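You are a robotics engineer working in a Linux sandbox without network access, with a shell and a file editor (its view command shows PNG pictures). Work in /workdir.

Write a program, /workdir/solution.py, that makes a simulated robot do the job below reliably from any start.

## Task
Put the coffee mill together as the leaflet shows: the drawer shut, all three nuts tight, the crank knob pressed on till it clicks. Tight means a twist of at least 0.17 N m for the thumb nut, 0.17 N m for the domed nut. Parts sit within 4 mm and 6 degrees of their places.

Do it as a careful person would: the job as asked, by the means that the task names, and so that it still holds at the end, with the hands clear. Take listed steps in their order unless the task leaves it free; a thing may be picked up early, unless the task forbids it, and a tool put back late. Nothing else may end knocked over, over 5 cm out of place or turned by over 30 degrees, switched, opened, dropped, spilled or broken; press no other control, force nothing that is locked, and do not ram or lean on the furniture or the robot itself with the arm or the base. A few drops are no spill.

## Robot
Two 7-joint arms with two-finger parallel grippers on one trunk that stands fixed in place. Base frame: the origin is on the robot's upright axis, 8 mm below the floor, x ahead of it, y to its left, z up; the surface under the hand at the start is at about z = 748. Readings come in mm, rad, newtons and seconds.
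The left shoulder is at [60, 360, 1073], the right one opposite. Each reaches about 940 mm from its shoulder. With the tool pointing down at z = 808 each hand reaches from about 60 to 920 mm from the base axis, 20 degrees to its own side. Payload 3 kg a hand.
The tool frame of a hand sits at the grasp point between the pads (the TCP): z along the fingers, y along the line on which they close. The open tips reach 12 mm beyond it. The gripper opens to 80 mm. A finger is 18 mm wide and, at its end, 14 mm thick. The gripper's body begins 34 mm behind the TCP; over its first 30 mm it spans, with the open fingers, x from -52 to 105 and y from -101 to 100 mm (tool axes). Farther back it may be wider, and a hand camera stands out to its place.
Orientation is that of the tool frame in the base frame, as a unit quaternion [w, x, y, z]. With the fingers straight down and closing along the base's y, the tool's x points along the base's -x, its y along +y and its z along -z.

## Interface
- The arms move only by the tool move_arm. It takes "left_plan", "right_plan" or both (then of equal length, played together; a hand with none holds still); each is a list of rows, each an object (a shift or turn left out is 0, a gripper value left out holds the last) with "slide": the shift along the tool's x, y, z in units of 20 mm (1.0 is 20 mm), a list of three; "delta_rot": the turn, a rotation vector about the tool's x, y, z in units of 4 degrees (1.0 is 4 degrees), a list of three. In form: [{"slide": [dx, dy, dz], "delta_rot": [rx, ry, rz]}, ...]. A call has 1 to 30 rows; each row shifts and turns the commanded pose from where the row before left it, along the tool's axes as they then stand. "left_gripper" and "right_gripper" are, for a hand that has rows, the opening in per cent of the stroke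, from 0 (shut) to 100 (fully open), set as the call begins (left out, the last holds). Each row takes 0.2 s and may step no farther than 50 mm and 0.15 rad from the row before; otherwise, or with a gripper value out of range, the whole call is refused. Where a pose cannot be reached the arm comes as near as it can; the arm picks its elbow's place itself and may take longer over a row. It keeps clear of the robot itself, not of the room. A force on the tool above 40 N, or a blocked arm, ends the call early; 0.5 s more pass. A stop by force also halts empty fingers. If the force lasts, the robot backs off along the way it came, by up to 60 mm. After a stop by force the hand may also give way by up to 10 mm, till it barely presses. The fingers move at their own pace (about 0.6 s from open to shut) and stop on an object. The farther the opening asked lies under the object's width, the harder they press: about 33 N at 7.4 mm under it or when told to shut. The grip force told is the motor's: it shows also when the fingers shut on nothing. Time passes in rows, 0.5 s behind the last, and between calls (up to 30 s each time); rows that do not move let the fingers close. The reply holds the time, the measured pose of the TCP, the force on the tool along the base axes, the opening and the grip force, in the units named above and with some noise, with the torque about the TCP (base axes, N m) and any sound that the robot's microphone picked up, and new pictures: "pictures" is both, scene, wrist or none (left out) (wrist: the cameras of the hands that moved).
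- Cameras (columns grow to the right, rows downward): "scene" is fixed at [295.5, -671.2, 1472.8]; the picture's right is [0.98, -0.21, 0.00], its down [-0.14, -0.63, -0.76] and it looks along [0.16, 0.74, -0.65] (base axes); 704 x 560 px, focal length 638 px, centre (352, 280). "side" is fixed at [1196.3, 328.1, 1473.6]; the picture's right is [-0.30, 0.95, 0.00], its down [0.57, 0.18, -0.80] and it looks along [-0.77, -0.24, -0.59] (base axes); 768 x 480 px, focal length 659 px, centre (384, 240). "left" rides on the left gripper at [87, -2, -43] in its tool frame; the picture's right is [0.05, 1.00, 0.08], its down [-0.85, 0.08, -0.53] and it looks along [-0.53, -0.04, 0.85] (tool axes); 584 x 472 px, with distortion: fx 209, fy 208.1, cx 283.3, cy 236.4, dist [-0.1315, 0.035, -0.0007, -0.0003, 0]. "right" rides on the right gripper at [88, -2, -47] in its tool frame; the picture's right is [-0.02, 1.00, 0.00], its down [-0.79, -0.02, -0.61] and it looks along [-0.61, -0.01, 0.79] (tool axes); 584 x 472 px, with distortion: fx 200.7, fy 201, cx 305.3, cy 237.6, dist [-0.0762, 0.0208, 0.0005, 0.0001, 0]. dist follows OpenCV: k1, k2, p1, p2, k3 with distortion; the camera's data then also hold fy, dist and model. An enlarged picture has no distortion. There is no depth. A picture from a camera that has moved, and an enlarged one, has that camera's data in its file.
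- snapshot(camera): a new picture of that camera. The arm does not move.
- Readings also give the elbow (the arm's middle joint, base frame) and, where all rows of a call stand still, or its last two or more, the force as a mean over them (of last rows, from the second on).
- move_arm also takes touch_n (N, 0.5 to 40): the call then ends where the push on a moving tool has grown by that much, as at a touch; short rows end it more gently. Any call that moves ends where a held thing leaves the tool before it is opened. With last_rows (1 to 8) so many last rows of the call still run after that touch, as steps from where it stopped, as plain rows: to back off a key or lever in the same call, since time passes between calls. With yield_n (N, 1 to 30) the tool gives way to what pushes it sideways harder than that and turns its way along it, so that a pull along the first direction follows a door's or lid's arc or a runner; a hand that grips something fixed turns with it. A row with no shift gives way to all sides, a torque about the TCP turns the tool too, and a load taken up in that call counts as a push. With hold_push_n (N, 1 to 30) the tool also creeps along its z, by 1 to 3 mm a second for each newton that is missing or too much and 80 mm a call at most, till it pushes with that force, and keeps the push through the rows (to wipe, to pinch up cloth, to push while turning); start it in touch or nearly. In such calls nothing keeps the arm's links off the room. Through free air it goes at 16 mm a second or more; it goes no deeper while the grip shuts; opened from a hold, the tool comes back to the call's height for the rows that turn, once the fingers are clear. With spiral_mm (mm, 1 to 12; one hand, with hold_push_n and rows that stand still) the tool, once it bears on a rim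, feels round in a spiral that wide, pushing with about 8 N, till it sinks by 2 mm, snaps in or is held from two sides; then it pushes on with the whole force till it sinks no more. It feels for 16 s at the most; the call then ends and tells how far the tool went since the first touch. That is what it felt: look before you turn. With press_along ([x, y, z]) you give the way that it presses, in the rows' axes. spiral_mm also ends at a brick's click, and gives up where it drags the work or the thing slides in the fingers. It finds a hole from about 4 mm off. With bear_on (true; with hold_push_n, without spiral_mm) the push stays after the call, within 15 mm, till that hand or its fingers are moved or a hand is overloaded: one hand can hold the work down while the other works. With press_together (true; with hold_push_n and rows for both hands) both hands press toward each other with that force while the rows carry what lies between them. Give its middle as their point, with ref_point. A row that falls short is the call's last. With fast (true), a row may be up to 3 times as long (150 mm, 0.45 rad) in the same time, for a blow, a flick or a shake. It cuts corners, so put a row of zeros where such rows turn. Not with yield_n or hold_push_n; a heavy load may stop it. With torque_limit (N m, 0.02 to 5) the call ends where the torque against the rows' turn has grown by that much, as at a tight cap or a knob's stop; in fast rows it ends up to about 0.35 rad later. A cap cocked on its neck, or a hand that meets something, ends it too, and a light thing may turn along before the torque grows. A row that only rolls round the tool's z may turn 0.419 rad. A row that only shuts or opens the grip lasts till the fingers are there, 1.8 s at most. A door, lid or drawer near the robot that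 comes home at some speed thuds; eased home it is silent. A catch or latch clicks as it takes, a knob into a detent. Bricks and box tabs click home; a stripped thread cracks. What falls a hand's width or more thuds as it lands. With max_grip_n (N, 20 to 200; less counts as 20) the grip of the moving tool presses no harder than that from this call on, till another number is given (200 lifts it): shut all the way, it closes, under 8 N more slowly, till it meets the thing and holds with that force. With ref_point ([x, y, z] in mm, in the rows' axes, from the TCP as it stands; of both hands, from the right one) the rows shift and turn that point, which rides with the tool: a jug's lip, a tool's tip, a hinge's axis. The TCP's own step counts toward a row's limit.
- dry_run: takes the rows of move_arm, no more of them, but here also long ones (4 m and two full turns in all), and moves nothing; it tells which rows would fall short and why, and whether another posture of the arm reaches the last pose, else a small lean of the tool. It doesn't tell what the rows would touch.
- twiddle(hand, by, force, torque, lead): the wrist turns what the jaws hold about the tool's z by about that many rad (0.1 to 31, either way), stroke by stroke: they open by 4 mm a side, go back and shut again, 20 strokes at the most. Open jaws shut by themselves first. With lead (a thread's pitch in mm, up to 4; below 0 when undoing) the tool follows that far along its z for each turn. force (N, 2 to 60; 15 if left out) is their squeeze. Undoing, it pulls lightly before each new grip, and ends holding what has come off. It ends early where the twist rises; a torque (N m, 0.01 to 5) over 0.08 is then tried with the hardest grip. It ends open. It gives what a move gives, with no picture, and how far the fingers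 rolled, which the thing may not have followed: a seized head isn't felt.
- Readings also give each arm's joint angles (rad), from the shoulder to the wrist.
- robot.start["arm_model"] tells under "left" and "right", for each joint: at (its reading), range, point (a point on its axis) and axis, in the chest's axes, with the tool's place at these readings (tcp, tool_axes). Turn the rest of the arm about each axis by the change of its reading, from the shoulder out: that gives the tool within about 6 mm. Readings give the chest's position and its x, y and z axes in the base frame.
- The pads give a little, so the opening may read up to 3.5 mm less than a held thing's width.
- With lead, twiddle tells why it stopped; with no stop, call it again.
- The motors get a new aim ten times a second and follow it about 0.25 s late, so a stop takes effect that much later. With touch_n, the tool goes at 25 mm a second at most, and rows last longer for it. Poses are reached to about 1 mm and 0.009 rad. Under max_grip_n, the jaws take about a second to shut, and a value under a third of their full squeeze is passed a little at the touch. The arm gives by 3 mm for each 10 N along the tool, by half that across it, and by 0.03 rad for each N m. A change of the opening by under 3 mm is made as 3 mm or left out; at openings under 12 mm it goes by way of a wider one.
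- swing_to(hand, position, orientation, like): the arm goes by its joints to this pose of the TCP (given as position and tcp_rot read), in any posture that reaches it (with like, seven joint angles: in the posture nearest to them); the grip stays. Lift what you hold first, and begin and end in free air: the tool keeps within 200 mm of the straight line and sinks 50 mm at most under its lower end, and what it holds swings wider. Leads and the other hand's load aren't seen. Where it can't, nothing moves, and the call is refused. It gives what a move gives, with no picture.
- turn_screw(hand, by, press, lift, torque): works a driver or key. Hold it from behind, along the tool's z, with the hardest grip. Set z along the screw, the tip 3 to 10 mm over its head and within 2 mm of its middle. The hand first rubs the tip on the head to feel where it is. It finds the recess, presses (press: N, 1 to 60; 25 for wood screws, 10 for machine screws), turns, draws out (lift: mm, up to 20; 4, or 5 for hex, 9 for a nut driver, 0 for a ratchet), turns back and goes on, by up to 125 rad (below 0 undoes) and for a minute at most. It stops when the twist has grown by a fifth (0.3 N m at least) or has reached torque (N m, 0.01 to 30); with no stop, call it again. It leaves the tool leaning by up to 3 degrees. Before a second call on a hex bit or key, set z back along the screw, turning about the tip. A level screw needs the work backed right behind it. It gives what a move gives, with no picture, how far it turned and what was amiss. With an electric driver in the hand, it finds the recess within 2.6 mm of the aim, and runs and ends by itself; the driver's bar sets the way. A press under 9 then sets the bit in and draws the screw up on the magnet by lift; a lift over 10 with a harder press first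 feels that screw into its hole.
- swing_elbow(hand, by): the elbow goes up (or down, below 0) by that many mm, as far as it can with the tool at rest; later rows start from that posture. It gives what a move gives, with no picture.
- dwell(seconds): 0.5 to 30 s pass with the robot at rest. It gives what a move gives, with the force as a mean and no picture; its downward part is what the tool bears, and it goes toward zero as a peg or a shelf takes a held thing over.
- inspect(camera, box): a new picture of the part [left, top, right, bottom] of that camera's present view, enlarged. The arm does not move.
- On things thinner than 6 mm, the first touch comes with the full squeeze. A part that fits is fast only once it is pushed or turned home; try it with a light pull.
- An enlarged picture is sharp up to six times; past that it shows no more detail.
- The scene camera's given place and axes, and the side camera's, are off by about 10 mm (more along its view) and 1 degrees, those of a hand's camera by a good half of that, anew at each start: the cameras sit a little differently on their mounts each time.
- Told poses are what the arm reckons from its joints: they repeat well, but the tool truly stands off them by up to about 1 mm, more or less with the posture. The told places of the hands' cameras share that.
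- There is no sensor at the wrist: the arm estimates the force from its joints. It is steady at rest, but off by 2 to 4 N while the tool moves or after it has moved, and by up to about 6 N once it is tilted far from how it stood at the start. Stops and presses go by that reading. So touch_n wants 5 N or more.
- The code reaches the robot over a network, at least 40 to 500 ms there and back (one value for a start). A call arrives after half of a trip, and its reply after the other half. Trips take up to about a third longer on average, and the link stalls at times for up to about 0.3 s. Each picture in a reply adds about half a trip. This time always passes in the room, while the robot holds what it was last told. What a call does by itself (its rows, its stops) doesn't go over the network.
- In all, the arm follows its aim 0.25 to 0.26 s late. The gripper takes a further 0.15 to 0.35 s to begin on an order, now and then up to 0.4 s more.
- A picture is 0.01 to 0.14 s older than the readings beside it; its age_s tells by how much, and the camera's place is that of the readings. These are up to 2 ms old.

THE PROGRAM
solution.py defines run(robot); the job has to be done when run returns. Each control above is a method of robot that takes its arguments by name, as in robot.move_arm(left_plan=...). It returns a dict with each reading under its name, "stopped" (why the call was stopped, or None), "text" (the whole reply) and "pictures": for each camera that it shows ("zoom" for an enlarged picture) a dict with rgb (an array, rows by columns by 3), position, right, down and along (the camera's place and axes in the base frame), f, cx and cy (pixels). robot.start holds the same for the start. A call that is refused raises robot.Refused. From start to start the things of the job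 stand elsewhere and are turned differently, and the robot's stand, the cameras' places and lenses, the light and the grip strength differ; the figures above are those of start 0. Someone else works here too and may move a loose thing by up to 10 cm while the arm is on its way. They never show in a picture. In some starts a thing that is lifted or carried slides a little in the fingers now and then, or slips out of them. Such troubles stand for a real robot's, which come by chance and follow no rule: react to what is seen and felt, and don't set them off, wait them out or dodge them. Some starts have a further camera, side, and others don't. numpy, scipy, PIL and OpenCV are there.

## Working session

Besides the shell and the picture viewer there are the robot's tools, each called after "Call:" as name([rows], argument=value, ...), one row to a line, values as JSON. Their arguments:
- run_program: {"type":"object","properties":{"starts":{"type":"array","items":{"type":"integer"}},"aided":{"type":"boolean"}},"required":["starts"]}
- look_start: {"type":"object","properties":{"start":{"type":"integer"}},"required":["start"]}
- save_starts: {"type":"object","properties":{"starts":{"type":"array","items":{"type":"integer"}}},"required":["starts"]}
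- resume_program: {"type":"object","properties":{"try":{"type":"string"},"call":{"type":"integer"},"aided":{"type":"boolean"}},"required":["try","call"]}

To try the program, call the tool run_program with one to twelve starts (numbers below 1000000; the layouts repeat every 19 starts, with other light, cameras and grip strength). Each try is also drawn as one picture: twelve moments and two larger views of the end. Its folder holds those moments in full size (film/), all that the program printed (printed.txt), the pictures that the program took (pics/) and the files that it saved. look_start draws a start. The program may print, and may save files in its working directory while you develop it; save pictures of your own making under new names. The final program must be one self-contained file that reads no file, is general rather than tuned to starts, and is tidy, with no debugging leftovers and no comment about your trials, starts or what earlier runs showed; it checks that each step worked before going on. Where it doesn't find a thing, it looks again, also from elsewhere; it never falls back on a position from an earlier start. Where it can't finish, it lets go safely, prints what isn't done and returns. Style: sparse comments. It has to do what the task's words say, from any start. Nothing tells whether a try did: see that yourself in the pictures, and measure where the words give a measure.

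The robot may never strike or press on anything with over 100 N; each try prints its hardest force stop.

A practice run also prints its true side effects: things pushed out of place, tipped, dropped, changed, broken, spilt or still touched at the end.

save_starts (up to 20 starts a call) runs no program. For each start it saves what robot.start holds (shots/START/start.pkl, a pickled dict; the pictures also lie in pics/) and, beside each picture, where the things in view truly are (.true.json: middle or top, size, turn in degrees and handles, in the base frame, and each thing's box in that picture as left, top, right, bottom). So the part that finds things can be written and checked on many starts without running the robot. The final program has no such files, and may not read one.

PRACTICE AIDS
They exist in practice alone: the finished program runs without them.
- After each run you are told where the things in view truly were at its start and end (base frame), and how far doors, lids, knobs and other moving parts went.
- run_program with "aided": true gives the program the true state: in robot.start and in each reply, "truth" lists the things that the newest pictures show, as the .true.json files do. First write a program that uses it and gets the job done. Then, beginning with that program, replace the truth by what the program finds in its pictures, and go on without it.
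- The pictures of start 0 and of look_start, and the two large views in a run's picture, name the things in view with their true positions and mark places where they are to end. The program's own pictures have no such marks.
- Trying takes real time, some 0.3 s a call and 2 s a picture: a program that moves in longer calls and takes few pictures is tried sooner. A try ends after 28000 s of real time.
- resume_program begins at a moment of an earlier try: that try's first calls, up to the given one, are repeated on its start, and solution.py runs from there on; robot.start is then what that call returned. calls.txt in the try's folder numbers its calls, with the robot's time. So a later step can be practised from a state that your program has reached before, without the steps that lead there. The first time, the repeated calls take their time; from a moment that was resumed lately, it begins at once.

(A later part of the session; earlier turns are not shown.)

```bash
cd /workdir && ls -la . src dev && wc -l src/*.py && cat src/a_geom.py src/d_arm.py
```

```text
.:
total 112
drwxr-xr-x 10 agent agent  4096 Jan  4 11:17 .
drwxr-xr-x 22 root  root   4096 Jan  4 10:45 ..
drwxr-xr-x  2 agent agent  4096 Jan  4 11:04 __pycache__
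-rw-r--r--  1 agent agent   356 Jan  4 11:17 build.py
drwxr-xr-x  2 agent agent  4096 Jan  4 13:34 dev
-rw-r--r--  1 agent agent  2517 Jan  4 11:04 lib0.py
drwxr-xr-x  2 agent agent  4096 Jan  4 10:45 pics
drwxr-xr-x 43 agent agent  4096 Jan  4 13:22 runs
drwxr-xr-x 42 agent agent  4096 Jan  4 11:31 shots
-rw-r--r--  1 agent agent 58135 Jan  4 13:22 solution.py
drwxr-xr-x  2 agent agent  4096 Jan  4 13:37 src
drwxr-xr-x  3 agent agent  4096 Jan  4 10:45 start0
drwxr-xr-x  2 agent agent  4096 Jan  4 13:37 v

dev:
total 168
drwxr-xr-x  2 agent agent 4096 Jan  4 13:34 .
drwxr-xr-x 10 agent agent 4096 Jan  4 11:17 ..
-rw-r--r--  1 agent agent 1278 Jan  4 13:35 cal_0.pkl
-rw-r--r--  1 agent agent 1278 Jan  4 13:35 cal_1.pkl
-rw-r--r--  1 agent agent 1278 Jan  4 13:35 cal_10.pkl
-rw-r--r--  1 agent agent 1278 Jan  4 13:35 cal_11.pkl
-rw-r--r--  1 agent agent 1278 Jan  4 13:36 cal_12.pkl
-rw-r--r--  1 agent agent 1278 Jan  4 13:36 cal_13.pkl
-rw-r--r--  1 agent agent 1278 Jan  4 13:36 cal_14.pkl
-rw-r--r--  1 agent agent 1278 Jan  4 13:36 cal_15.pkl
-rw-r--r--  1 agent agent 1278 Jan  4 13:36 cal_16.pkl
-rw-r--r--  1 agent agent 1278 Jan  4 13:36 cal_17.pkl
-rw-r--r--  1 agent agent 1278 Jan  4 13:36 cal_18.pkl
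-rw-r--r--  1 agent agent 1278 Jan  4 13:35 cal_2.pkl
-rw-r--r--  1 agent agent 1278 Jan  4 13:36 cal_25.pkl
-rw-r--r--  1 agent agent 1278 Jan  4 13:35 cal_3.pkl
-rw-r--r--  1 agent agent 1278 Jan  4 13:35 cal_4.pkl
-rw-r--r--  1 agent agent 1278 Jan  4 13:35 cal_5.pkl
-rw-r--r--  1 agent agent 1278 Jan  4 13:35 cal_6.pkl
-rw-r--r--  1 agent agent 1278 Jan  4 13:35 cal_7.pkl
-rw-r--r--  1 agent agent 1278 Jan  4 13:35 cal_8.pkl
-rw-r--r--  1 agent agent 1278 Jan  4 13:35 cal_9.pkl
-rw-r--r--  1 agent agent 1114 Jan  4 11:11 case0.pkl
-rw-r--r--  1 agent agent 2891 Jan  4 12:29 common.py
-rw-r--r--  1 agent agent 3476 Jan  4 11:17 exp1.py
-rw-r--r--  1 agent agent 2406 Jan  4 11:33 exp2.py
-rw-r--r--  1 agent agent  976 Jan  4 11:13 lay.py
-rw-r--r--  1 agent agent  936 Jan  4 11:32 layouts.py
-rw-r--r--  1 agent agent  645 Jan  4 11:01 mont.py
-rw-r--r--  1 agent agent 3287 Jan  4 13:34 off.py
-rwxr-xr-x  1 agent agent  199 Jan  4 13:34 par.sh
-rw-r--r--  1 agent agent 3716 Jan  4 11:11 shape.py
-rw-r--r--  1 agent agent 4480 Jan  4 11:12 shape2.py
-rw-r--r--  1 agent agent 1052 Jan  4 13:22 steps.py
-rw-r--r--  1 agent agent 2454 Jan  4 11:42 steps_a.py
-rw-r--r--  1 agent agent  241 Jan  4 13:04 steps_b.py
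-rw-r--r--  1 agent agent 1339 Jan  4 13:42 t.py
-rw-r--r--  1 agent agent  929 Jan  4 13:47 t2.py
-rw-r--r--  1 agent agent  867 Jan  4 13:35 t_cal.py
-rw-r--r--  1 agent agent 1611 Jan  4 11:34 trace.py
-rw-r--r--  1 agent agent 1042 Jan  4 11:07 tri.py

src:
total 92
drwxr-xr-x  2 agent agent  4096 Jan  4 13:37 .
drwxr-xr-x 10 agent agent  4096 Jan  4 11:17 ..
-rw-r--r--  1 agent agent  4934 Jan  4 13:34 a_geom.py
-rw-r--r--  1 agent agent 14267 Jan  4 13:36 b_vision.py
-rw-r--r--  1 agent agent  8150 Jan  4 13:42 c_parts.py
-rw-r--r--  1 agent agent 12828 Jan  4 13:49 d_arm.py
-rw-r--r--  1 agent agent  7523 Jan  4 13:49 e_bench.py
-rw-r--r--  1 agent agent 15598 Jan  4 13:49 e_survey.py
-rw-r--r--  1 agent agent  9481 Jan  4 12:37 f_hands.py
  157 src/a_geom.py
  291 src/b_vision.py
  145 src/c_parts.py
  267 src/d_arm.py
  171 src/e_bench.py
  283 src/e_survey.py
  197 src/f_hands.py
 1511 total
from collections import namedtuple

import cv2
import numpy as np
from scipy.spatial import cKDTree
from scipy.spatial.transform import Rotation

EX, EY, EZ = np.eye(3)
norm = np.linalg.norm


# ---------------------------------------------------------------- poses

def rot(vector):
    return cv2.Rodrigues(np.asarray(vector, float))[0]


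def rotvec(R):
    return Rotation.from_matrix(R[:3, :3]).as_rotvec()


def pose(p=(0, 0, 0), R=None):
    T = np.eye(4)
    T[:3, 3] = p
    if R is not None:
        T[:3, :3] = R[:3, :3]
    return T


def shift(x=0.0, y=0.0, z=0.0):
    return pose((x, y, z))


def turn(axis, degrees):
    return pose(R=rot(np.asarray(axis) * np.radians(degrees)))


def inv(T):
    return pose(-T[:3, :3].T @ T[:3, 3], T[:3, :3].T)


def apply(T, points):
    return np.asarray(points, float) @ T[:3, :3].T + T[:3, 3]


def unit(v):
    return v / np.maximum(norm(v, axis=-1, keepdims=True), 1e-12)


def wrap(degrees, period=360.0):
    return (degrees + period / 2) % period - period / 2


def yaw_of(T):
    return np.degrees(np.arctan2(T[1, 0], T[0, 0]))


def angle(a, b):
    return np.degrees(np.arccos(np.clip(unit(a) @ unit(b), -1, 1)))


def nudge(T, d):
    """T shifted by d[:3] and turned about its own origin by d[3:] (degrees), in base axes."""
    return pose(T[:3, 3] + d[:3], rot(np.radians(d[3:6])) @ T[:3, :3])


# ---------------------------------------------------------------- meshes

class Mesh:
    """Triangles, and the edges between them that can show in a picture."""

    def __init__(self, vertices, triangles):
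        self.V, self.F = np.asarray(vertices, float), np.asarray(triangles, int)
        self.sketches, self._edges, self._cloud = {}, None, None

    def __add__(self, other):
        return Mesh(np.vstack([self.V, other.V]), np.vstack([self.F, other.F + len(self.V)]))

    def moved(self, T):
        return Mesh(apply(T, self.V), self.F)

    def scaled(self, factor):
        return Mesh(self.V * factor, self.F)

    def corners(self, margin=0.0):
        lo, hi = self.V.min(0) - margin, self.V.max(0) + margin
        return block(lo[0], hi[0], lo[1], hi[1], lo[2], hi[2]).V

    def cloud(self):
        """Points spread over the surface."""
        if self._cloud is None:
            spacing = np.clip(np.ptp(self.V, axis=0).max() / 32, 3.0, 12.0)
            points = [self.V]
            for a, b, c in self.V[self.F]:
                n = int(max(norm(b - a), norm(c - a), norm(c - b)) / spacing) + 1
                i, j = np.triu_indices(n + 1)
                points.append(a + np.outer(i / n, b - a) + np.outer((j - i) / n, c - a))
            points = np.vstack(points)
            self._cloud = points[np.unique(np.round(points / spacing), axis=0, return_index=True)[1]]
        return self._cloud

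    def edges(self):
        if self._edges is None:
            a, b, c = self.V[self.F].transpose(1, 0, 2)
            normals = unit(np.cross(b - a, c - a))
            pairs = np.sort(np.vstack([self.F[:, [0, 1]], self.F[:, [1, 2]], self.F[:, [2, 0]]]), axis=1)
            order = np.lexsort(pairs.T)
            pairs, face = pairs[order], order % len(self.F)
            twin = np.flatnonzero((pairs[1:] == pairs[:-1]).all(1))
            n1, n2 = normals[face[twin]], normals[face[twin + 1]]
            bend = (n1 * n2).sum(1)
            keep = bend < 0.99999
            self._edges = pairs[twin][keep], n1[keep], n2[keep], bend[keep] < 0.6
        return self._edges


def loft(rings, closed=False):
    """A solid through rings of equally many points; a closed one has a bore instead of caps."""
    n, k = len(rings[0]), len(rings)
    i = np.arange(n)
    j = (i + 1) % n
    V, F = list(rings), []
    for lo in range(k if closed else k - 1):
        a, b = lo * n, (lo + 1) % k * n
        F += [np.c_[a + i, a + j, b + j], np.c_[a + i, b + j, b + i]]
    if not closed:
        V += [rings[0].mean(0)[None], rings[-1].mean(0)[None]]
        F += [np.c_[0 * i + k * n, j, i], np.c_[0 * i + k * n + 1, (k - 1) * n + i, (k - 1) * n + j]]
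    return Mesh(np.vstack(V), np.vstack(F))


def circle(r, z, n=36, phase=0.0):
    a = (np.arange(n) + phase) * 2 * np.pi / n
    return np.c_[r * np.cos(a), r * np.sin(a), np.full(n, float(z))]


def lathe(*profile, closed=False, n=36):
    return loft([circle(r, z, n) for r, z in profile], closed)


def oblong(x0, x1, y0, y1, z):
    return np.array([[x1, y1, z], [x0, y1, z], [x0, y0, z], [x1, y0, z]], float)


def block(x0, x1, y0, y1, z0, z1):
    return loft([oblong(x0, x1, y0, y1, z0), oblong(x0, x1, y0, y1, z1)])


def frame(a, b, z, n=32):
    """n points round a rectangle of half sizes a and b, in step with those of a circle."""
    p = circle(1.0, z, n)
    p[:, :2] *= [a, b] / np.abs(p[:, :2]).max(1, keepdims=True)
    return p


def holed_plate(a, b, r, z0, z1):
    return loft([frame(a, b, z0), frame(a, b, z1), circle(r, z1, 32), circle(r, z0, 32)], closed=True)


# ---------------------------------------------------------------- arms

DOWN = pose(R=np.diag([-1.0, 1.0, -1.0]))
TIP, SPAN = 12.0, 712.0
STILL = {'slide': [0.0, 0.0, 0.0]}
WRIST_BOX = np.array([[-70, 88, -120, 120, -70, 62]])
FOREARM_BOX = np.array([[-300, 0, -120, 120, -58, 58]])


class Trouble(Exception):
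    """A step did not work; the things named with it may no longer be where they were."""

    def __init__(self, message, *things):
        super().__init__(message)
        self.things = things


def hand_boxes(width):
    """The hand as boxes (x0, x1, y0, y1, z0, z1) in the tool frame."""
    w = width / 2
    finger = np.array([[-5.5, 5.5, w, w + 13.8, 9, TIP], [-8.8, 8.8, w, w + 14.2, -5, 9.5],
                       [-9.5, 9.5, w + 7, w + 22, -12, -5], [-10, 10, w + 12, w + 29, -19, -12],
                       [-10.5, 10.5, w + 15, w + 36, -35, -19]])
    other = finger[:, [0, 1, 3, 2, 4, 5]] * [1, 1, -1, -1, 1, 1]
    body = [[-21, 21, -102, 102, -56, -34], [-27, 27, -103, 103, -76, -56], [-33, 33, -112, 112, -130, -76],
            [-53, -20, -19, 19, -90, -36], [70, 110, -20, 18, -82, -38], [30, 80, -9, 7, -104, -62],
            [-62, 62, -85, 85, -165, -110], [-55, 55, -55, 55, -260, -165]]
    return np.vstack([finger, other, body])


def pads_mesh(width):
    def face(y):
        half = np.array([[5.4, y, 12.25], [7.7, y, 10.9], [8.77, y, 8.5], [8.77, y, -5.2]])
        return np.vstack([half, half[::-1] * [-1, 1, 1]])

    pad = loft([face(width / 2), face(width / 2 + 9.45)])
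    return pad + pad.moved(turn(EZ, 180))


def hand_mesh(width):
    """What the hand hides from its own camera, with a little to spare."""
    w = width / 2 - 0.25
    finger = (loft([oblong(-11, 11, w + 17, w + 42, -36), oblong(-11, 11, w + 19, w + 39, -24),
                    oblong(-9.5, 9.5, w + 7, w + 17, -5)]) + block(-9.2, 9.2, w, w + 15, -5.8, 11))
    return finger + finger.moved(turn(EZ, 180)) + block(-19, 22, -104, 104, -100, -32.5)


def tool_pose(p, yaw, lean=(0.0, 0.0, 0.0)):
    return pose(p, rot(lean)) @ turn(EZ, yaw) @ DOWN


def lean_and_yaw(T):
    down = -T[:3, 2]
    lean = unit(np.cross(EZ, down)) * np.radians(angle(EZ, down))
    return lean, yaw_of(pose(R=rot(-lean)) @ T @ DOWN)


def drawn_back(T, way):
    """The tool's pose moved upward in the plane of the pads."""
    return pose(way * unit(EZ - T[2, 1] * T[:3, 1])) @ T


def between(A, B, step, step_turn=0.13):
    """Poses along the straight way from A (left out) to B."""
    d, r = B[:3, 3] - A[:3, 3], rotvec(B[:3, :3] @ A[:3, :3].T)
    n = int(max(1, np.ceil(norm(d) / step), np.ceil(norm(r) / step_turn)))
    return [pose(A[:3, 3] + d * t, rot(r * t) @ A[:3, :3]) for t in np.arange(1, n + 1) / n]


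class Arm:
    def __init__(self, robot, side):
        self.robot, self.side = robot, side
        self.sign = 1 if side == 'left' else -1
        model = robot.start['arm_model'][side]
        self.chest = pose(robot.start['chest position'], np.array(robot.start['chest axes']).T)
        self.q_at, self.limits = np.array(model['at']), np.array(model['range'])
        self.pivots, self.axes = np.array(model['point']), unit(np.array(model['axis']))
        self.tool_at = pose(model['tcp'], np.array(model['tool_axes']).T)
        self.shoulder = apply(self.chest, self.pivots[0])
        # what the told poses are off by: in base axes, in the tool's and in the camera's
        self.drift = self.offset = self.mount = np.eye(4)
        self.read(robot.start)
        self.aim = self.T
        self.lens = robot.start['pictures'].get(side) or robot.snapshot(camera=side)['pictures'][side]
        self.bracket = inv(self.T) @ camera_pose(self.lens)
        self.load = self.grip = self.hold = self.bias = None

    def read(self, reply):
        w, x, y, z = reply[self.side + '_tcp_rot']
        self.told = pose(reply[self.side + '_position'], Rotation.from_quat([x, y, z, w]).as_matrix())
        self.q = np.array(reply[self.side + '_joint angles'])
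        self.elbow = np.array(reply[self.side + '_elbow'])
        self.force = np.array(reply[self.side + '_ft_force'])
        self.torque = np.array(reply[self.side + '_torque'])
        self.width = reply[self.side + '_grip_width']
        self.squeeze = reply[self.side + '_finger_force']
        self.stopped, self.text = reply['stopped'], reply['text']
        trace_reply(self, reply)  #DEV

    @property
    def T(self):
        return self.drift @ self.told @ self.offset

    @property
    def camera(self):
        """The camera's pose in the tool frame."""
        return inv(self.offset) @ self.bracket @ self.mount

    def chain(self, q):
        T, pivots, axes = self.chest, [], []
        for pivot, axis, a in zip(self.pivots, self.axes, q - self.q_at):
            pivots.append(apply(T, pivot))
            axes.append(T[:3, :3] @ axis)
            R = rot(axis * a)
            T = T @ pose(pivot - R @ pivot, R)
        return T @ self.tool_at, np.array(pivots), np.array(axes)

    def bearing(self, p):
        return np.degrees(np.arctan2(p[1] - self.shoulder[1], p[0] - self.shoulder[0]))

    def easy_yaw(self, p):
        """The hand's yaw at p with the last joint in the middle of its range."""
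        return self.bearing(p) + self.sign * np.degrees(self.limits[6].mean())

    def twist(self, T):
        return wrap(lean_and_yaw(T)[1] - self.easy_yaw(apply(T, [0, 0, -200])))

    def wrist(self, T):
        """The wrist's frame with the tool at T: x toward the hand, z as the tool's."""
        flange, z = apply(T, [0, 0, -207]), T[:3, 2]
        y = unit(np.cross(z, (flange - self.shoulder) * [1, 1, 0]))
        return pose(flange, np.c_[np.cross(y, z), y, z]) @ shift(-88)

    def bulk(self, T, opening):
        """The hand, the wrist and the forearm, as (boxes, pose)."""
        wrist = self.wrist(T)
        back = self.shoulder - wrist[:3, 3]
        bend = np.arccos(np.clip((393 ** 2 + back @ back - 327 ** 2) / (2 * 393 * norm(back)), -1, 1))
        rise = 90 - angle(back, EZ) + np.degrees(bend)
        forearm = pose(wrist[:3, 3]) @ turn(EZ, self.bearing(wrist[:3, 3])) @ turn(EY, rise)
        return [(hand_boxes(opening), T), (WRIST_BOX, wrist), (FOREARM_BOX, forearm)]

    def strain(self, T):
        """How awkward it is to hold the tool at T; infinite where it is plainly out of reach."""
        flange = apply(T, [0, 0, -207]) - self.shoulder
        ahead = flange * [1, 1, 0]
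        wrist = flange - 88 * unit(ahead - (ahead @ T[:3, 2]) * T[:3, 2])
        span, twist = norm(wrist), abs(self.twist(T))
        if not 235 < span < SPAN or norm(wrist[:2]) < 200 or twist > 140 or angle(-T[:3, 2], EZ) > 53:
            return np.inf
        return (twist / 100) ** 4 + ((span - 460) / 215) ** 8

    def drawn_in(self, T, spare=5.0):
        """T moved level toward the shoulder as far as the arm needs to reach it."""
        wrist = self.wrist(T)[:3, 3] - self.shoulder
        excess = norm(wrist[:2]) - np.sqrt(max((SPAN - spare) ** 2 - wrist[2] ** 2, 0))
        return pose(-max(excess, 0) * unit(wrist * [1, 1, 0])) @ T

    def posture(self, T):
        """Joint angles, elbow up and well inside their ranges, that reach T; None if there are none."""
        q = np.array([-self.sign * np.radians(self.bearing(T[:3, 3])), 0.4, 0, 1.9, 0, 0.85,
                      self.limits[6].mean() + self.sign * np.radians(self.twist(T))])
        ease = np.array([1, 1, 0.25, 1, 1, 1, 1])
        for _ in range(25):
            at, pivots, axes = self.chain(q)
            error = np.r_[(T[:3, 3] - at[:3, 3]) / 300, cv2.Rodrigues(T[:3, :3] @ at[:3, :3].T)[0].ravel()]
            if norm(error) < 3e-3:
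                spare = np.minimum(q - self.limits[:, 0], self.limits[:, 1] - q)
                return q if (spare > [0.15, 0.1, 0.15, 0.12, 0.2, 0.2, 0.3]).all() and q[3] > 0.65 else None
            J = np.vstack([np.cross(axes, at[:3, 3] - pivots).T / 300, axes.T]) * ease
            step = ease * (J.T @ np.linalg.solve(J @ J.T + 2e-3 * np.eye(6), error))
            q = q + step * min(1.0, 0.5 / np.abs(step).max())
        return None

    def arc(self, A, B):
        """Poses from A to B that go round the arm's column and keep the last joint inside its range."""
        def state(T):
            yaw = self.easy_yaw(apply(T, [0, 0, -200])) + self.twist(T)
            return np.r_[self.bearing(T[:3, 3]), norm((T[:3, 3] - self.shoulder)[:2]), T[2, 3], yaw, lean_and_yaw(T)[0]]

        a, b = state(A), state(B)
        way = np.hypot(norm((b - a)[1:3]), np.radians(b[0] - a[0]) * max(a[1], b[1]))
        n = int(max(way / 36, (abs(b[3] - a[3]) + np.degrees(norm((b - a)[4:]))) / 7.5)) + 1
        column = shift(*self.shoulder[:2])
        return [tool_pose(apply(column @ turn(EZ, s[0]), [s[1], 0, s[2]]), s[3], s[4:])
                for s in np.linspace(a, b, n + 1)[1:]]

    def rows(self, rows, grip=None, **options):
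        if grip is not None:
            options[self.side + '_gripper'] = float(np.clip(grip / 0.8, 0, 100))
        self.read(self.robot.move_arm(**{self.side + '_plan': rows}, **options))

    def follow(self, poses, rest=1, **options):
        """Moves through the poses; tells whether it got to the end without a stop."""
        rows = []
        for T in poses:
            step = self.offset @ inv(self.aim) @ T @ inv(self.offset)
            step[:3, 3] = step[:3, 3].round(1)  # the robot takes shifts in tenths of a millimetre
            rows.append({'slide': (step[:3, 3] / 20).tolist(), 'delta_rot': (np.degrees(rotvec(step)) / 4).tolist()})
            self.aim = pose((self.aim @ inv(self.offset) @ step @ self.offset)[:3, 3], T)
        rows += [STILL] * rest
        for k in range(0, len(rows), 30):
            self.rows(rows[k:k + 30], **options)
            if self.stopped or 'out of reach' in self.text:
                self.aim = self.T
                return False
        return True

    def go(self, poses, **options):
        """Moves through free air."""
        if not self.follow(poses, **options) and (self.stopped or self.miss(poses[-1])[0] > 3):
            raise Trouble(f'the {self.side} arm stopped: {self.stopped or "out of reach"}')

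    def move(self, T, step=30.0, **options):
        self.go(between(self.aim, T, step), **options)

    def miss(self, T):
        return norm(T[:3, 3] - self.T[:3, 3]), np.degrees(norm(rotvec(inv(T) @ self.T)))

    def home_in(self, T, within=0.35, point=(0, 0, 0), tries=4):
        """Small corrections in free air, till a point that rides with the tool is where T puts it."""
        for k in range(tries):
            error = apply(T, point) - apply(self.T, point)
            if norm(error * [1, 1, 0.5]) < within and self.miss(T)[1] < 0.6:
                break
            self.aim = pose(error * (0.3 if k else 0.0)) @ self.T
            self.move(T)

    def touch(self, T, force=8.0, step=1.0):
        """Moves toward T; tells whether it met something on the way."""
        return not self.follow(between(self.aim, T, step), touch_n=force)

    def fingers(self, width):
        self.rows([STILL] * 2, grip=width, max_grip_n=200)

    def raise_elbow(self):
        aside = (self.elbow - self.shoulder) @ self.wrist(self.T)[:3, 1]
        if abs(aside) > 110:
            try:
                self.read(self.robot.swing_elbow(hand=self.side, by=250))
            except self.robot.Refused:
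                return
            print('  elbow', self.side, round(aside), round((self.elbow - self.shoulder) @ self.wrist(self.T)[:3, 1]), self.q, self.miss(self.aim))  #DEV
            self.aim = self.T

    def look(self, points):
        """An enlarged picture from the hand's camera that takes in the points."""
        lens = self.lens
        size = np.array(lens['rgb'].shape[1::-1])
        X = apply(inv(self.T @ self.camera), points)
        X = np.c_[np.clip(X[:, :2] / np.maximum(X[:, 2:], 1.0), -1.6, 1.6), np.ones(len(X))]
        K = np.array([[lens['f'], 0, lens['cx']], [0, lens.get('fy', lens['f']), lens['cy']], [0, 0, 1]])
        pixels = cv2.projectPoints(X, np.zeros(3), np.zeros(3), K, np.array(lens.get('dist', [0.0] * 5), float))[0][:, 0]
        lo, hi = np.clip([pixels.min(0), pixels.max(0)], 0, size)
        half = size / 2 * np.clip(((hi - lo) / size).max(), 1 / 6, 1)
        middle = np.clip((lo + hi) / 2, half, size - half)
        box = [int(round(v)) for v in (*(middle - half), *(middle + half))]
        reply = self.robot.inspect(camera=self.side, box=box)
        trace_picture(self, reply)  #DEV
        return self.view(reply['pictures']['zoom'], self.told, self.width)

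    def view(self, picture, told, width):
        view = View(picture, [(hand_mesh(width), self.drift @ told @ self.offset)])
        view.T, view.source = self.drift @ view.T @ self.mount, (picture, told, width)
        return view
```

```bash
cd /workdir && cat src/b_vision.py
```

```text
# ---------------------------------------------------------------- pictures

class View:
    """An undistorted picture and the pose of its camera."""

    def __init__(self, picture, blockers=()):
        self.rgb = np.asarray(picture['rgb'])
        self.f, self.centre = picture['f'], np.array([picture['cx'], picture['cy']]) - 0.5
        self.T = camera_pose(picture)
        self.size = np.array(self.rgb.shape[1::-1])
        self.blockers = list(blockers)
        self.source = self.seen = self._slopes = None

    @property
    def eye(self):
        return self.T[:3, 3]

    def project(self, points, T=None):
        T = self.T if T is None else T
        X = (points - T[:3, 3]) @ T[:3, :3]
        return self.centre + self.f * X[..., :2] / np.maximum(X[..., 2:], 1.0)

    def rays(self, pixels):
        d = (np.asarray(pixels, float) - self.centre) / self.f
        return np.concatenate([d, np.ones_like(d[..., :1])], -1) @ self.T[:3, :3].T

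    def on_level(self, pixels, z):
        d = self.rays(pixels)
        return self.eye + d * (z - self.eye[2]) / np.minimum(d[..., 2:], -1e-3)

    def inside(self, pixels, margin=3):
        within = ((pixels > margin) & (pixels < self.size - 1 - margin)).all(-1)
        return within if self.seen is None else within & (sample(self.seen, pixels) > 0)

    def per_mm(self, point):
        return self.f / max((point - self.eye) @ self.T[:3, 2], 1.0)

    def slopes(self):
        if self._slopes is None:
            image = cv2.GaussianBlur(self.rgb.astype(np.float32), (0, 0), 1.0)
            self._slopes = [np.int16(cv2.Sobel(image, -1, 1, 0, scale=8)), np.int16(cv2.Sobel(image, -1, 0, 1, scale=8)),
                            np.int16(64 * (cv2.GaussianBlur(image.mean(2), (0, 0), 5.0) + 25.0))]
        return self._slopes

    def slope(self, pixels, normals):
        """Colour change across the given directions, and the local brightness."""
        gx, gy, level = (np.float32(sample(image, pixels)) for image in self.slopes())
        g = gx * normals[..., :1].astype(np.float32) + gy * normals[..., 1:].astype(np.float32)
        return np.sqrt((g * g).sum(-1)), level


def camera_pose(picture):
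    u, _, vt = np.linalg.svd(np.array([picture['right'], picture['down'], picture['along']], float).T)
    return pose(picture['position'], u @ vt)


def sample(image, pixels):
    flat = np.asarray(pixels, np.float32).reshape(-1, 2)
    grid = np.zeros((len(flat) // 1024 + 1, 1024, 2), np.float32)
    grid.reshape(-1, 2)[:len(flat)] = flat
    out = cv2.remap(image, grid, None, cv2.INTER_LINEAR, borderMode=cv2.BORDER_REPLICATE)
    return out.reshape(-1, *image.shape[2:])[:len(flat)].reshape(pixels.shape[:-1] + image.shape[2:])


def mosaic(tiles, bounds, f=640.0):
    """Pictures taken from one place, joined into one that looks straight down and takes in the bounds."""
    R = turn(EX, 180)[:3, :3]
    corners = (bounds - tiles[0].eye) @ R
    corners = f * corners[:, :2] / corners[:, 2:]
    lo = np.floor(corners.min(0))
    w, h = (corners.max(0) - lo).astype(int)
    view = View({'rgb': np.zeros((h, w, 3), np.uint8), 'f': f, 'cx': -lo[0], 'cy': -lo[1], 'position': tiles[0].eye,
                 'right': R[:, 0], 'down': R[:, 1], 'along': R[:, 2]})
    total, weight = np.zeros((h, w, 3), np.float32), np.zeros((h, w), np.float32)
    square = np.array([[-100, -100], [100, -100], [100, 100], [-100, 100]])
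    for tile in tiles:
        pixels = tile.size / 2 + square
        H = cv2.getPerspectiveTransform(np.float32(pixels), np.float32(view.project(tile.eye + 300 * tile.rays(pixels))))
        inset = np.minimum.outer(*(np.minimum(np.arange(n), np.arange(n)[::-1]) for n in tile.size[::-1]))
        share = cv2.warpPerspective(np.float32(np.maximum(inset - 2, 0)), H, (w, h))
        total += cv2.warpPerspective(cv2.GaussianBlur(tile.rgb, (0, 0), 0.6), H, (w, h)) * share[..., None]
        weight += share
    view.rgb[:] = total / np.maximum(weight, 1e-6)[..., None]
    view.seen = cv2.erode(np.uint8(weight > 0) & ~silhouette(view, tiles[0].blockers), np.ones((9, 9)), borderValue=0)
    return view


def silhouette(view, solids):
    mask = np.zeros(view.size[::-1], np.uint8)
    for mesh, T in solids:
        for triangle in np.int32(np.clip(view.project(apply(T, mesh.V)), -3e4, 3e4).round())[mesh.F]:
            cv2.fillConvexPoly(mask, triangle, 1)
    return mask


def hidden(points, eye, solids):
    """Which points lie behind one of the solids, given as (mesh, pose)."""
    d = points - eye
    reach = norm(d, axis=1)
    d = (d / reach[:, None]).astype(np.float32)
    out = np.zeros(len(points), bool)
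    for mesh, T in solids:
        a, b, c = (apply(T, mesh.V) - eye)[mesh.F].transpose(1, 0, 2)
        n = np.cross(b - a, c - a)
        level = (n * a).sum(1)
        front = level < 0
        a, b, c, n, level = a[front], b[front], c[front], n[front], level[front]
        within = np.ones((len(d), len(a)), bool)
        for p, q in ((a, b), (b, c), (c, a)):
            within &= d @ unit(np.cross(q, p)).T.astype(np.float32) > -1e-7
        i, j = np.nonzero(within)
        depth = level[j] / np.minimum((d[i] * n[j]).sum(1), -1e-9)
        out[i[(depth > 0) & (depth < reach[i] - 0.4)]] = True
    return out


def outline(mesh, T, view, others=(), spacing=4.0, most=500):
    """Points on the edges of a mesh that show in a view, and their directions, in the mesh's frame."""
    pairs, n1, n2, sharp = mesh.edges()
    sight = apply(inv(T), view.eye) - mesh.V[pairs[:, 0]]
    f1, f2 = (n1 * sight).sum(1) > 0, (n2 * sight).sum(1) > 0
    pairs = pairs[(f1 != f2) | (sharp & f1)]
    ends = view.project(apply(T, mesh.V))[pairs]
    run = np.r_[0, np.cumsum(np.minimum(norm(ends[:, 1] - ends[:, 0], axis=1), 3000))]
    at = np.arange(spacing / 2, run[-1], spacing)
    k = np.searchsorted(run, at) - 1
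    part = ((at - run[k]) / (run[k + 1] - run[k]))[:, None]
    a, b = mesh.V[pairs[k, 0]], mesh.V[pairs[k, 1]]
    points = a + part * (b - a)
    world = apply(T, points)
    keep = np.flatnonzero(view.inside(view.project(world)))
    keep = keep[::len(keep) // (2 * most) + 1]
    keep = keep[~hidden(world[keep], view.eye, [(mesh, T), *others])]
    outline.last = pairs[k][keep], part[keep]  #DEV
    return points[keep], unit(b - a)[keep]


def edge_normals(view, points, directions):
    pixels = view.project(points)
    t = unit(view.project(points + 0.1 * directions) - pixels)
    return pixels, np.stack([-t[..., 1], t[..., 0]], -1)


def saturate(contrast):
    return contrast ** 2 / (contrast ** 2 + 0.035 ** 2)


class Match:
    """The picture's edges near the outline of a mesh: up to four for each outline point."""

    def __init__(self, mesh, T, view, others, reach):
        self.view = view
        self.points, directions = outline(mesh, T, view, others)
        self.source = outline.last  #DEV
        self.pixels, self.normals = edge_normals(view, apply(T, self.points), directions @ T[:3, :3].T)
        steps = np.arange(-np.ceil(reach) - 2, np.ceil(reach) + 2.1, 0.5)
        n = self.normals[:, None]
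        line = self.pixels[:, None] + n * steps[:, None]
        along = n[..., ::-1] * [1.5, -1.5]
        g, level = np.mean([view.slope(line + k * along, n) for k in (-1, 0, 1)], 0)
        lo, mid, hi = g[:, :-2], g[:, 1:-1], g[:, 2:]
        contrast = np.where((mid > lo) & (mid >= hi) & view.inside(line[:, 1:-1], 1), mid / level[:, 1:-1], 0)
        place = steps[1:-1] + 0.25 * (hi - lo) / np.maximum(2 * mid - lo - hi, 1e-6) * (contrast > 0)
        best = np.argsort(-contrast, axis=1)[:, :4]
        self.offsets = np.take_along_axis(place, best, 1)
        contrast = np.take_along_axis(contrast, best, 1)
        self.strength = saturate(contrast) * np.sqrt(contrast / (contrast[:, :1] + 1e-6))

    def across(self, pixels):
        return ((pixels - self.pixels) * self.normals).sum(1)

    def pull(self, at, sigma):
        gap = self.offsets - at[:, None]
        w = self.strength * np.exp(-0.5 * (gap / sigma) ** 2)
        total = w.sum(1)
        return (w * gap).sum(1) / (total + 1e-9), total / (total + 0.25)


def settle(matches, place, x, prior, sigmas):
    """Moves the parameters x so that the outlines, at place(x) across their edges, meet the picture's edges."""
    for sigma in sigmas:
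        at = place(x)
        flat = np.concatenate(at)
        J = np.array([(np.concatenate(place(x + 1e-2 * e)) - flat) / 1e-2 for e in np.eye(len(x))]).T
        splits = np.cumsum([len(a) for a in at])[:-1]
        dx = np.zeros(len(x))
        for _ in range(6):
            pulls = [m.pull(a, sigma) for m, a in zip(matches, np.split(flat + J @ dx, splits))]
            gap, w = (np.concatenate(v) for v in zip(*pulls))
            JW = J.T * w / (3 * sigma) ** 2
            dx += np.linalg.solve(JW @ J + np.diag(prior ** -2.0), JW @ gap - (x + dx) / prior ** 2)
        x = x + dx
    return x


def fit(mesh, T, views, prior, reach, others=(), axes=None):
    """The pose near T at which a mesh meets the edges in the views, and the share of its outline found there.

    prior: how far it may be off, as shifts (mm) and turns (degrees) along the given axes.
    reach: how far from its outline edges are sought at first (mm).
    """
    axes = np.eye(3) if axes is None else axes[:3, :3]
    x, prior = np.zeros(6), np.maximum(np.asarray(prior, float), 1e-3)
    reach = max(reach * np.mean([v.per_mm(apply(T, mesh.V.mean(0))) for v in views]), 4.0)

    def posed(x):
        return nudge(T, np.r_[axes @ x[:3], axes @ x[3:]])

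    def place(x):
        return [m.across(m.view.project(apply(posed(x), m.points))) for m in matches]

    for r in np.geomspace(reach, 3.0, 2 + int(np.log2(reach / 3.0) * 1.3)):
        matches = [Match(mesh, posed(x), v, [*others, *v.blockers], r) for v in views]
        x = settle(matches, place, x, prior, [r / 2, r / 3.2])
    found = np.concatenate([m.pull(a, 1.2)[1] for m, a in zip(matches, place(x))])
    quality = found.sum() / (len(found) + 10)
    trace_fit(mesh, T, posed(x), views, others, quality)  #DEV
    return posed(x), quality


class EdgeMap:
    """For a view that looks straight down: how well each place shows an edge of each of eight directions."""
    SEEN = 1024

    def __init__(self, view):
        self.view, self.open = view, view.seen[::2, ::2].copy()
        gx, gy, level = map(np.float32, view.slopes())
        xx, yy, xy = (gx * gx).sum(2), (gy * gy).sum(2), (gx * gy).sum(2)
        strength = 15.49 * saturate(np.sqrt(xx + yy) / level)
        c, s = (xx - yy) / (xx + yy + 1), 2 * xy / (xx + yy + 1)
        self.layers = [cv2.dilate(np.uint8(strength * np.maximum(c * np.cos(a) + s * np.sin(a), 0) ** 2 + 0.5),
                                  np.ones((2, 2)))[::2, ::2].copy() for a in np.float32(np.arange(8) * np.pi / 4)]

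    def cover(self, solid):
        self.open &= ~cv2.dilate(silhouette(self.view, [solid]), np.ones((9, 9)))[::2, ::2]

    def spread(self, pixels):
        discs = [cv2.getStructuringElement(cv2.MORPH_ELLIPSE, (2 * round(pixels * k / 2) + 1,) * 2) for k in (0.5, 1.1)]
        return np.array([(sum(cv2.dilate(layer * self.open, d) for d in discs) // 2 + np.uint16(self.SEEN)) * self.open
                         for layer in self.layers])


def sketch(mesh, sight):
    """Up to 60 points of a mesh's outline as it shows from about that direction."""
    key = tuple(np.round(unit(sight) * 3.5))
    if key not in mesh.sketches:
        along, size = -unit(np.array(key) + 0.01), norm(np.ptp(mesh.V, axis=0))
        right = unit(np.cross(along, [0.8, 0.6, 0.01]))
        view = View({'rgb': np.zeros((400, 400, 0)), 'f': 2000, 'cx': 200, 'cy': 200, 'right': right, 'along': along,
                     'down': np.cross(along, right), 'position': mesh.corners().mean(0) - 6 * size * along})
        points, directions = outline(mesh, np.eye(4), view, most=120)
        some = np.linspace(0, len(points) - 1, 60).astype(int)
        mesh.sketches[key] = points[some], directions[some]
    return mesh.sketches[key]


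def search(mesh, stances, maps, area, step, count):
    """The likeliest poses of a mesh, as (score, pose): each of the stances, shifted over the area (x0, x1, y0, y1)."""
    middle = mesh.corners().mean(0)
    layers = [m.spread(step * m.view.per_mm(apply(stances[0], middle))) for m in maps]
    offsets = np.arange(-80, 80, step)
    found = []
    for x, y in np.mgrid[area[0] + 80:area[1] + 80:160, area[2] + 80:area[3] + 80:160].reshape(2, -1).T:
        near = apply(shift(x, y) @ stances[0], middle) + oblong(-70, 70, -70, 70, 0)
        useful = [(m.view, layer) for m, layer in zip(maps, layers) if m.view.inside(m.view.project(near)).any()]
        for T in shift(x, y) @ np.array(stances if useful else []).reshape(-1, 4, 4):
            total = seen = 0
            for view, layer in useful:
                points, directions = sketch(mesh, apply(inv(T), view.eye) - middle)
                points = apply(T, points)
                pixels, normals = edge_normals(view, points, directions @ T[:3, :3].T)
                way = np.round(np.arctan2(normals[:, 1], normals[:, 0]) * 8 / np.pi).astype(int) % 8
                moves = np.outer(view.f / (view.eye[2] - points[:, 2]), offsets)
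                _, h, w = layer.shape
                columns = np.clip((pixels[:, :1] + moves + 1.5) // 2, 0, w - 1).astype(int)
                rows = np.clip((pixels[:, 1:] - moves + 1.5) // 2, 0, h - 1).astype(int)
                sums = layer.take(((way[:, None] * h + rows) * w)[:, None] + columns[..., None]).sum(0, np.uint16)
                total, seen = total + sums % EdgeMap.SEEN, seen + sums // EdgeMap.SEEN
            score = np.float32(total / 15 / (np.maximum(seen, 42) + 6))
            peaks = np.argwhere((score > 0.2) & (score >= cv2.dilate(score, np.ones((9, 9)))))
            for i, j in sorted(peaks, key=lambda p: -score[p[0], p[1]])[:3]:
                found.append((score[i, j], shift(offsets[i], offsets[j]) @ T))
    best = []
    for score, T in sorted(found, key=lambda f: -f[0]):
        if all(norm(apply(T - other, mesh.corners()), axis=1).max() > 4 * step for _, other in best):
            best.append((score, T))
            if len(best) == count:
                break
    return best
```

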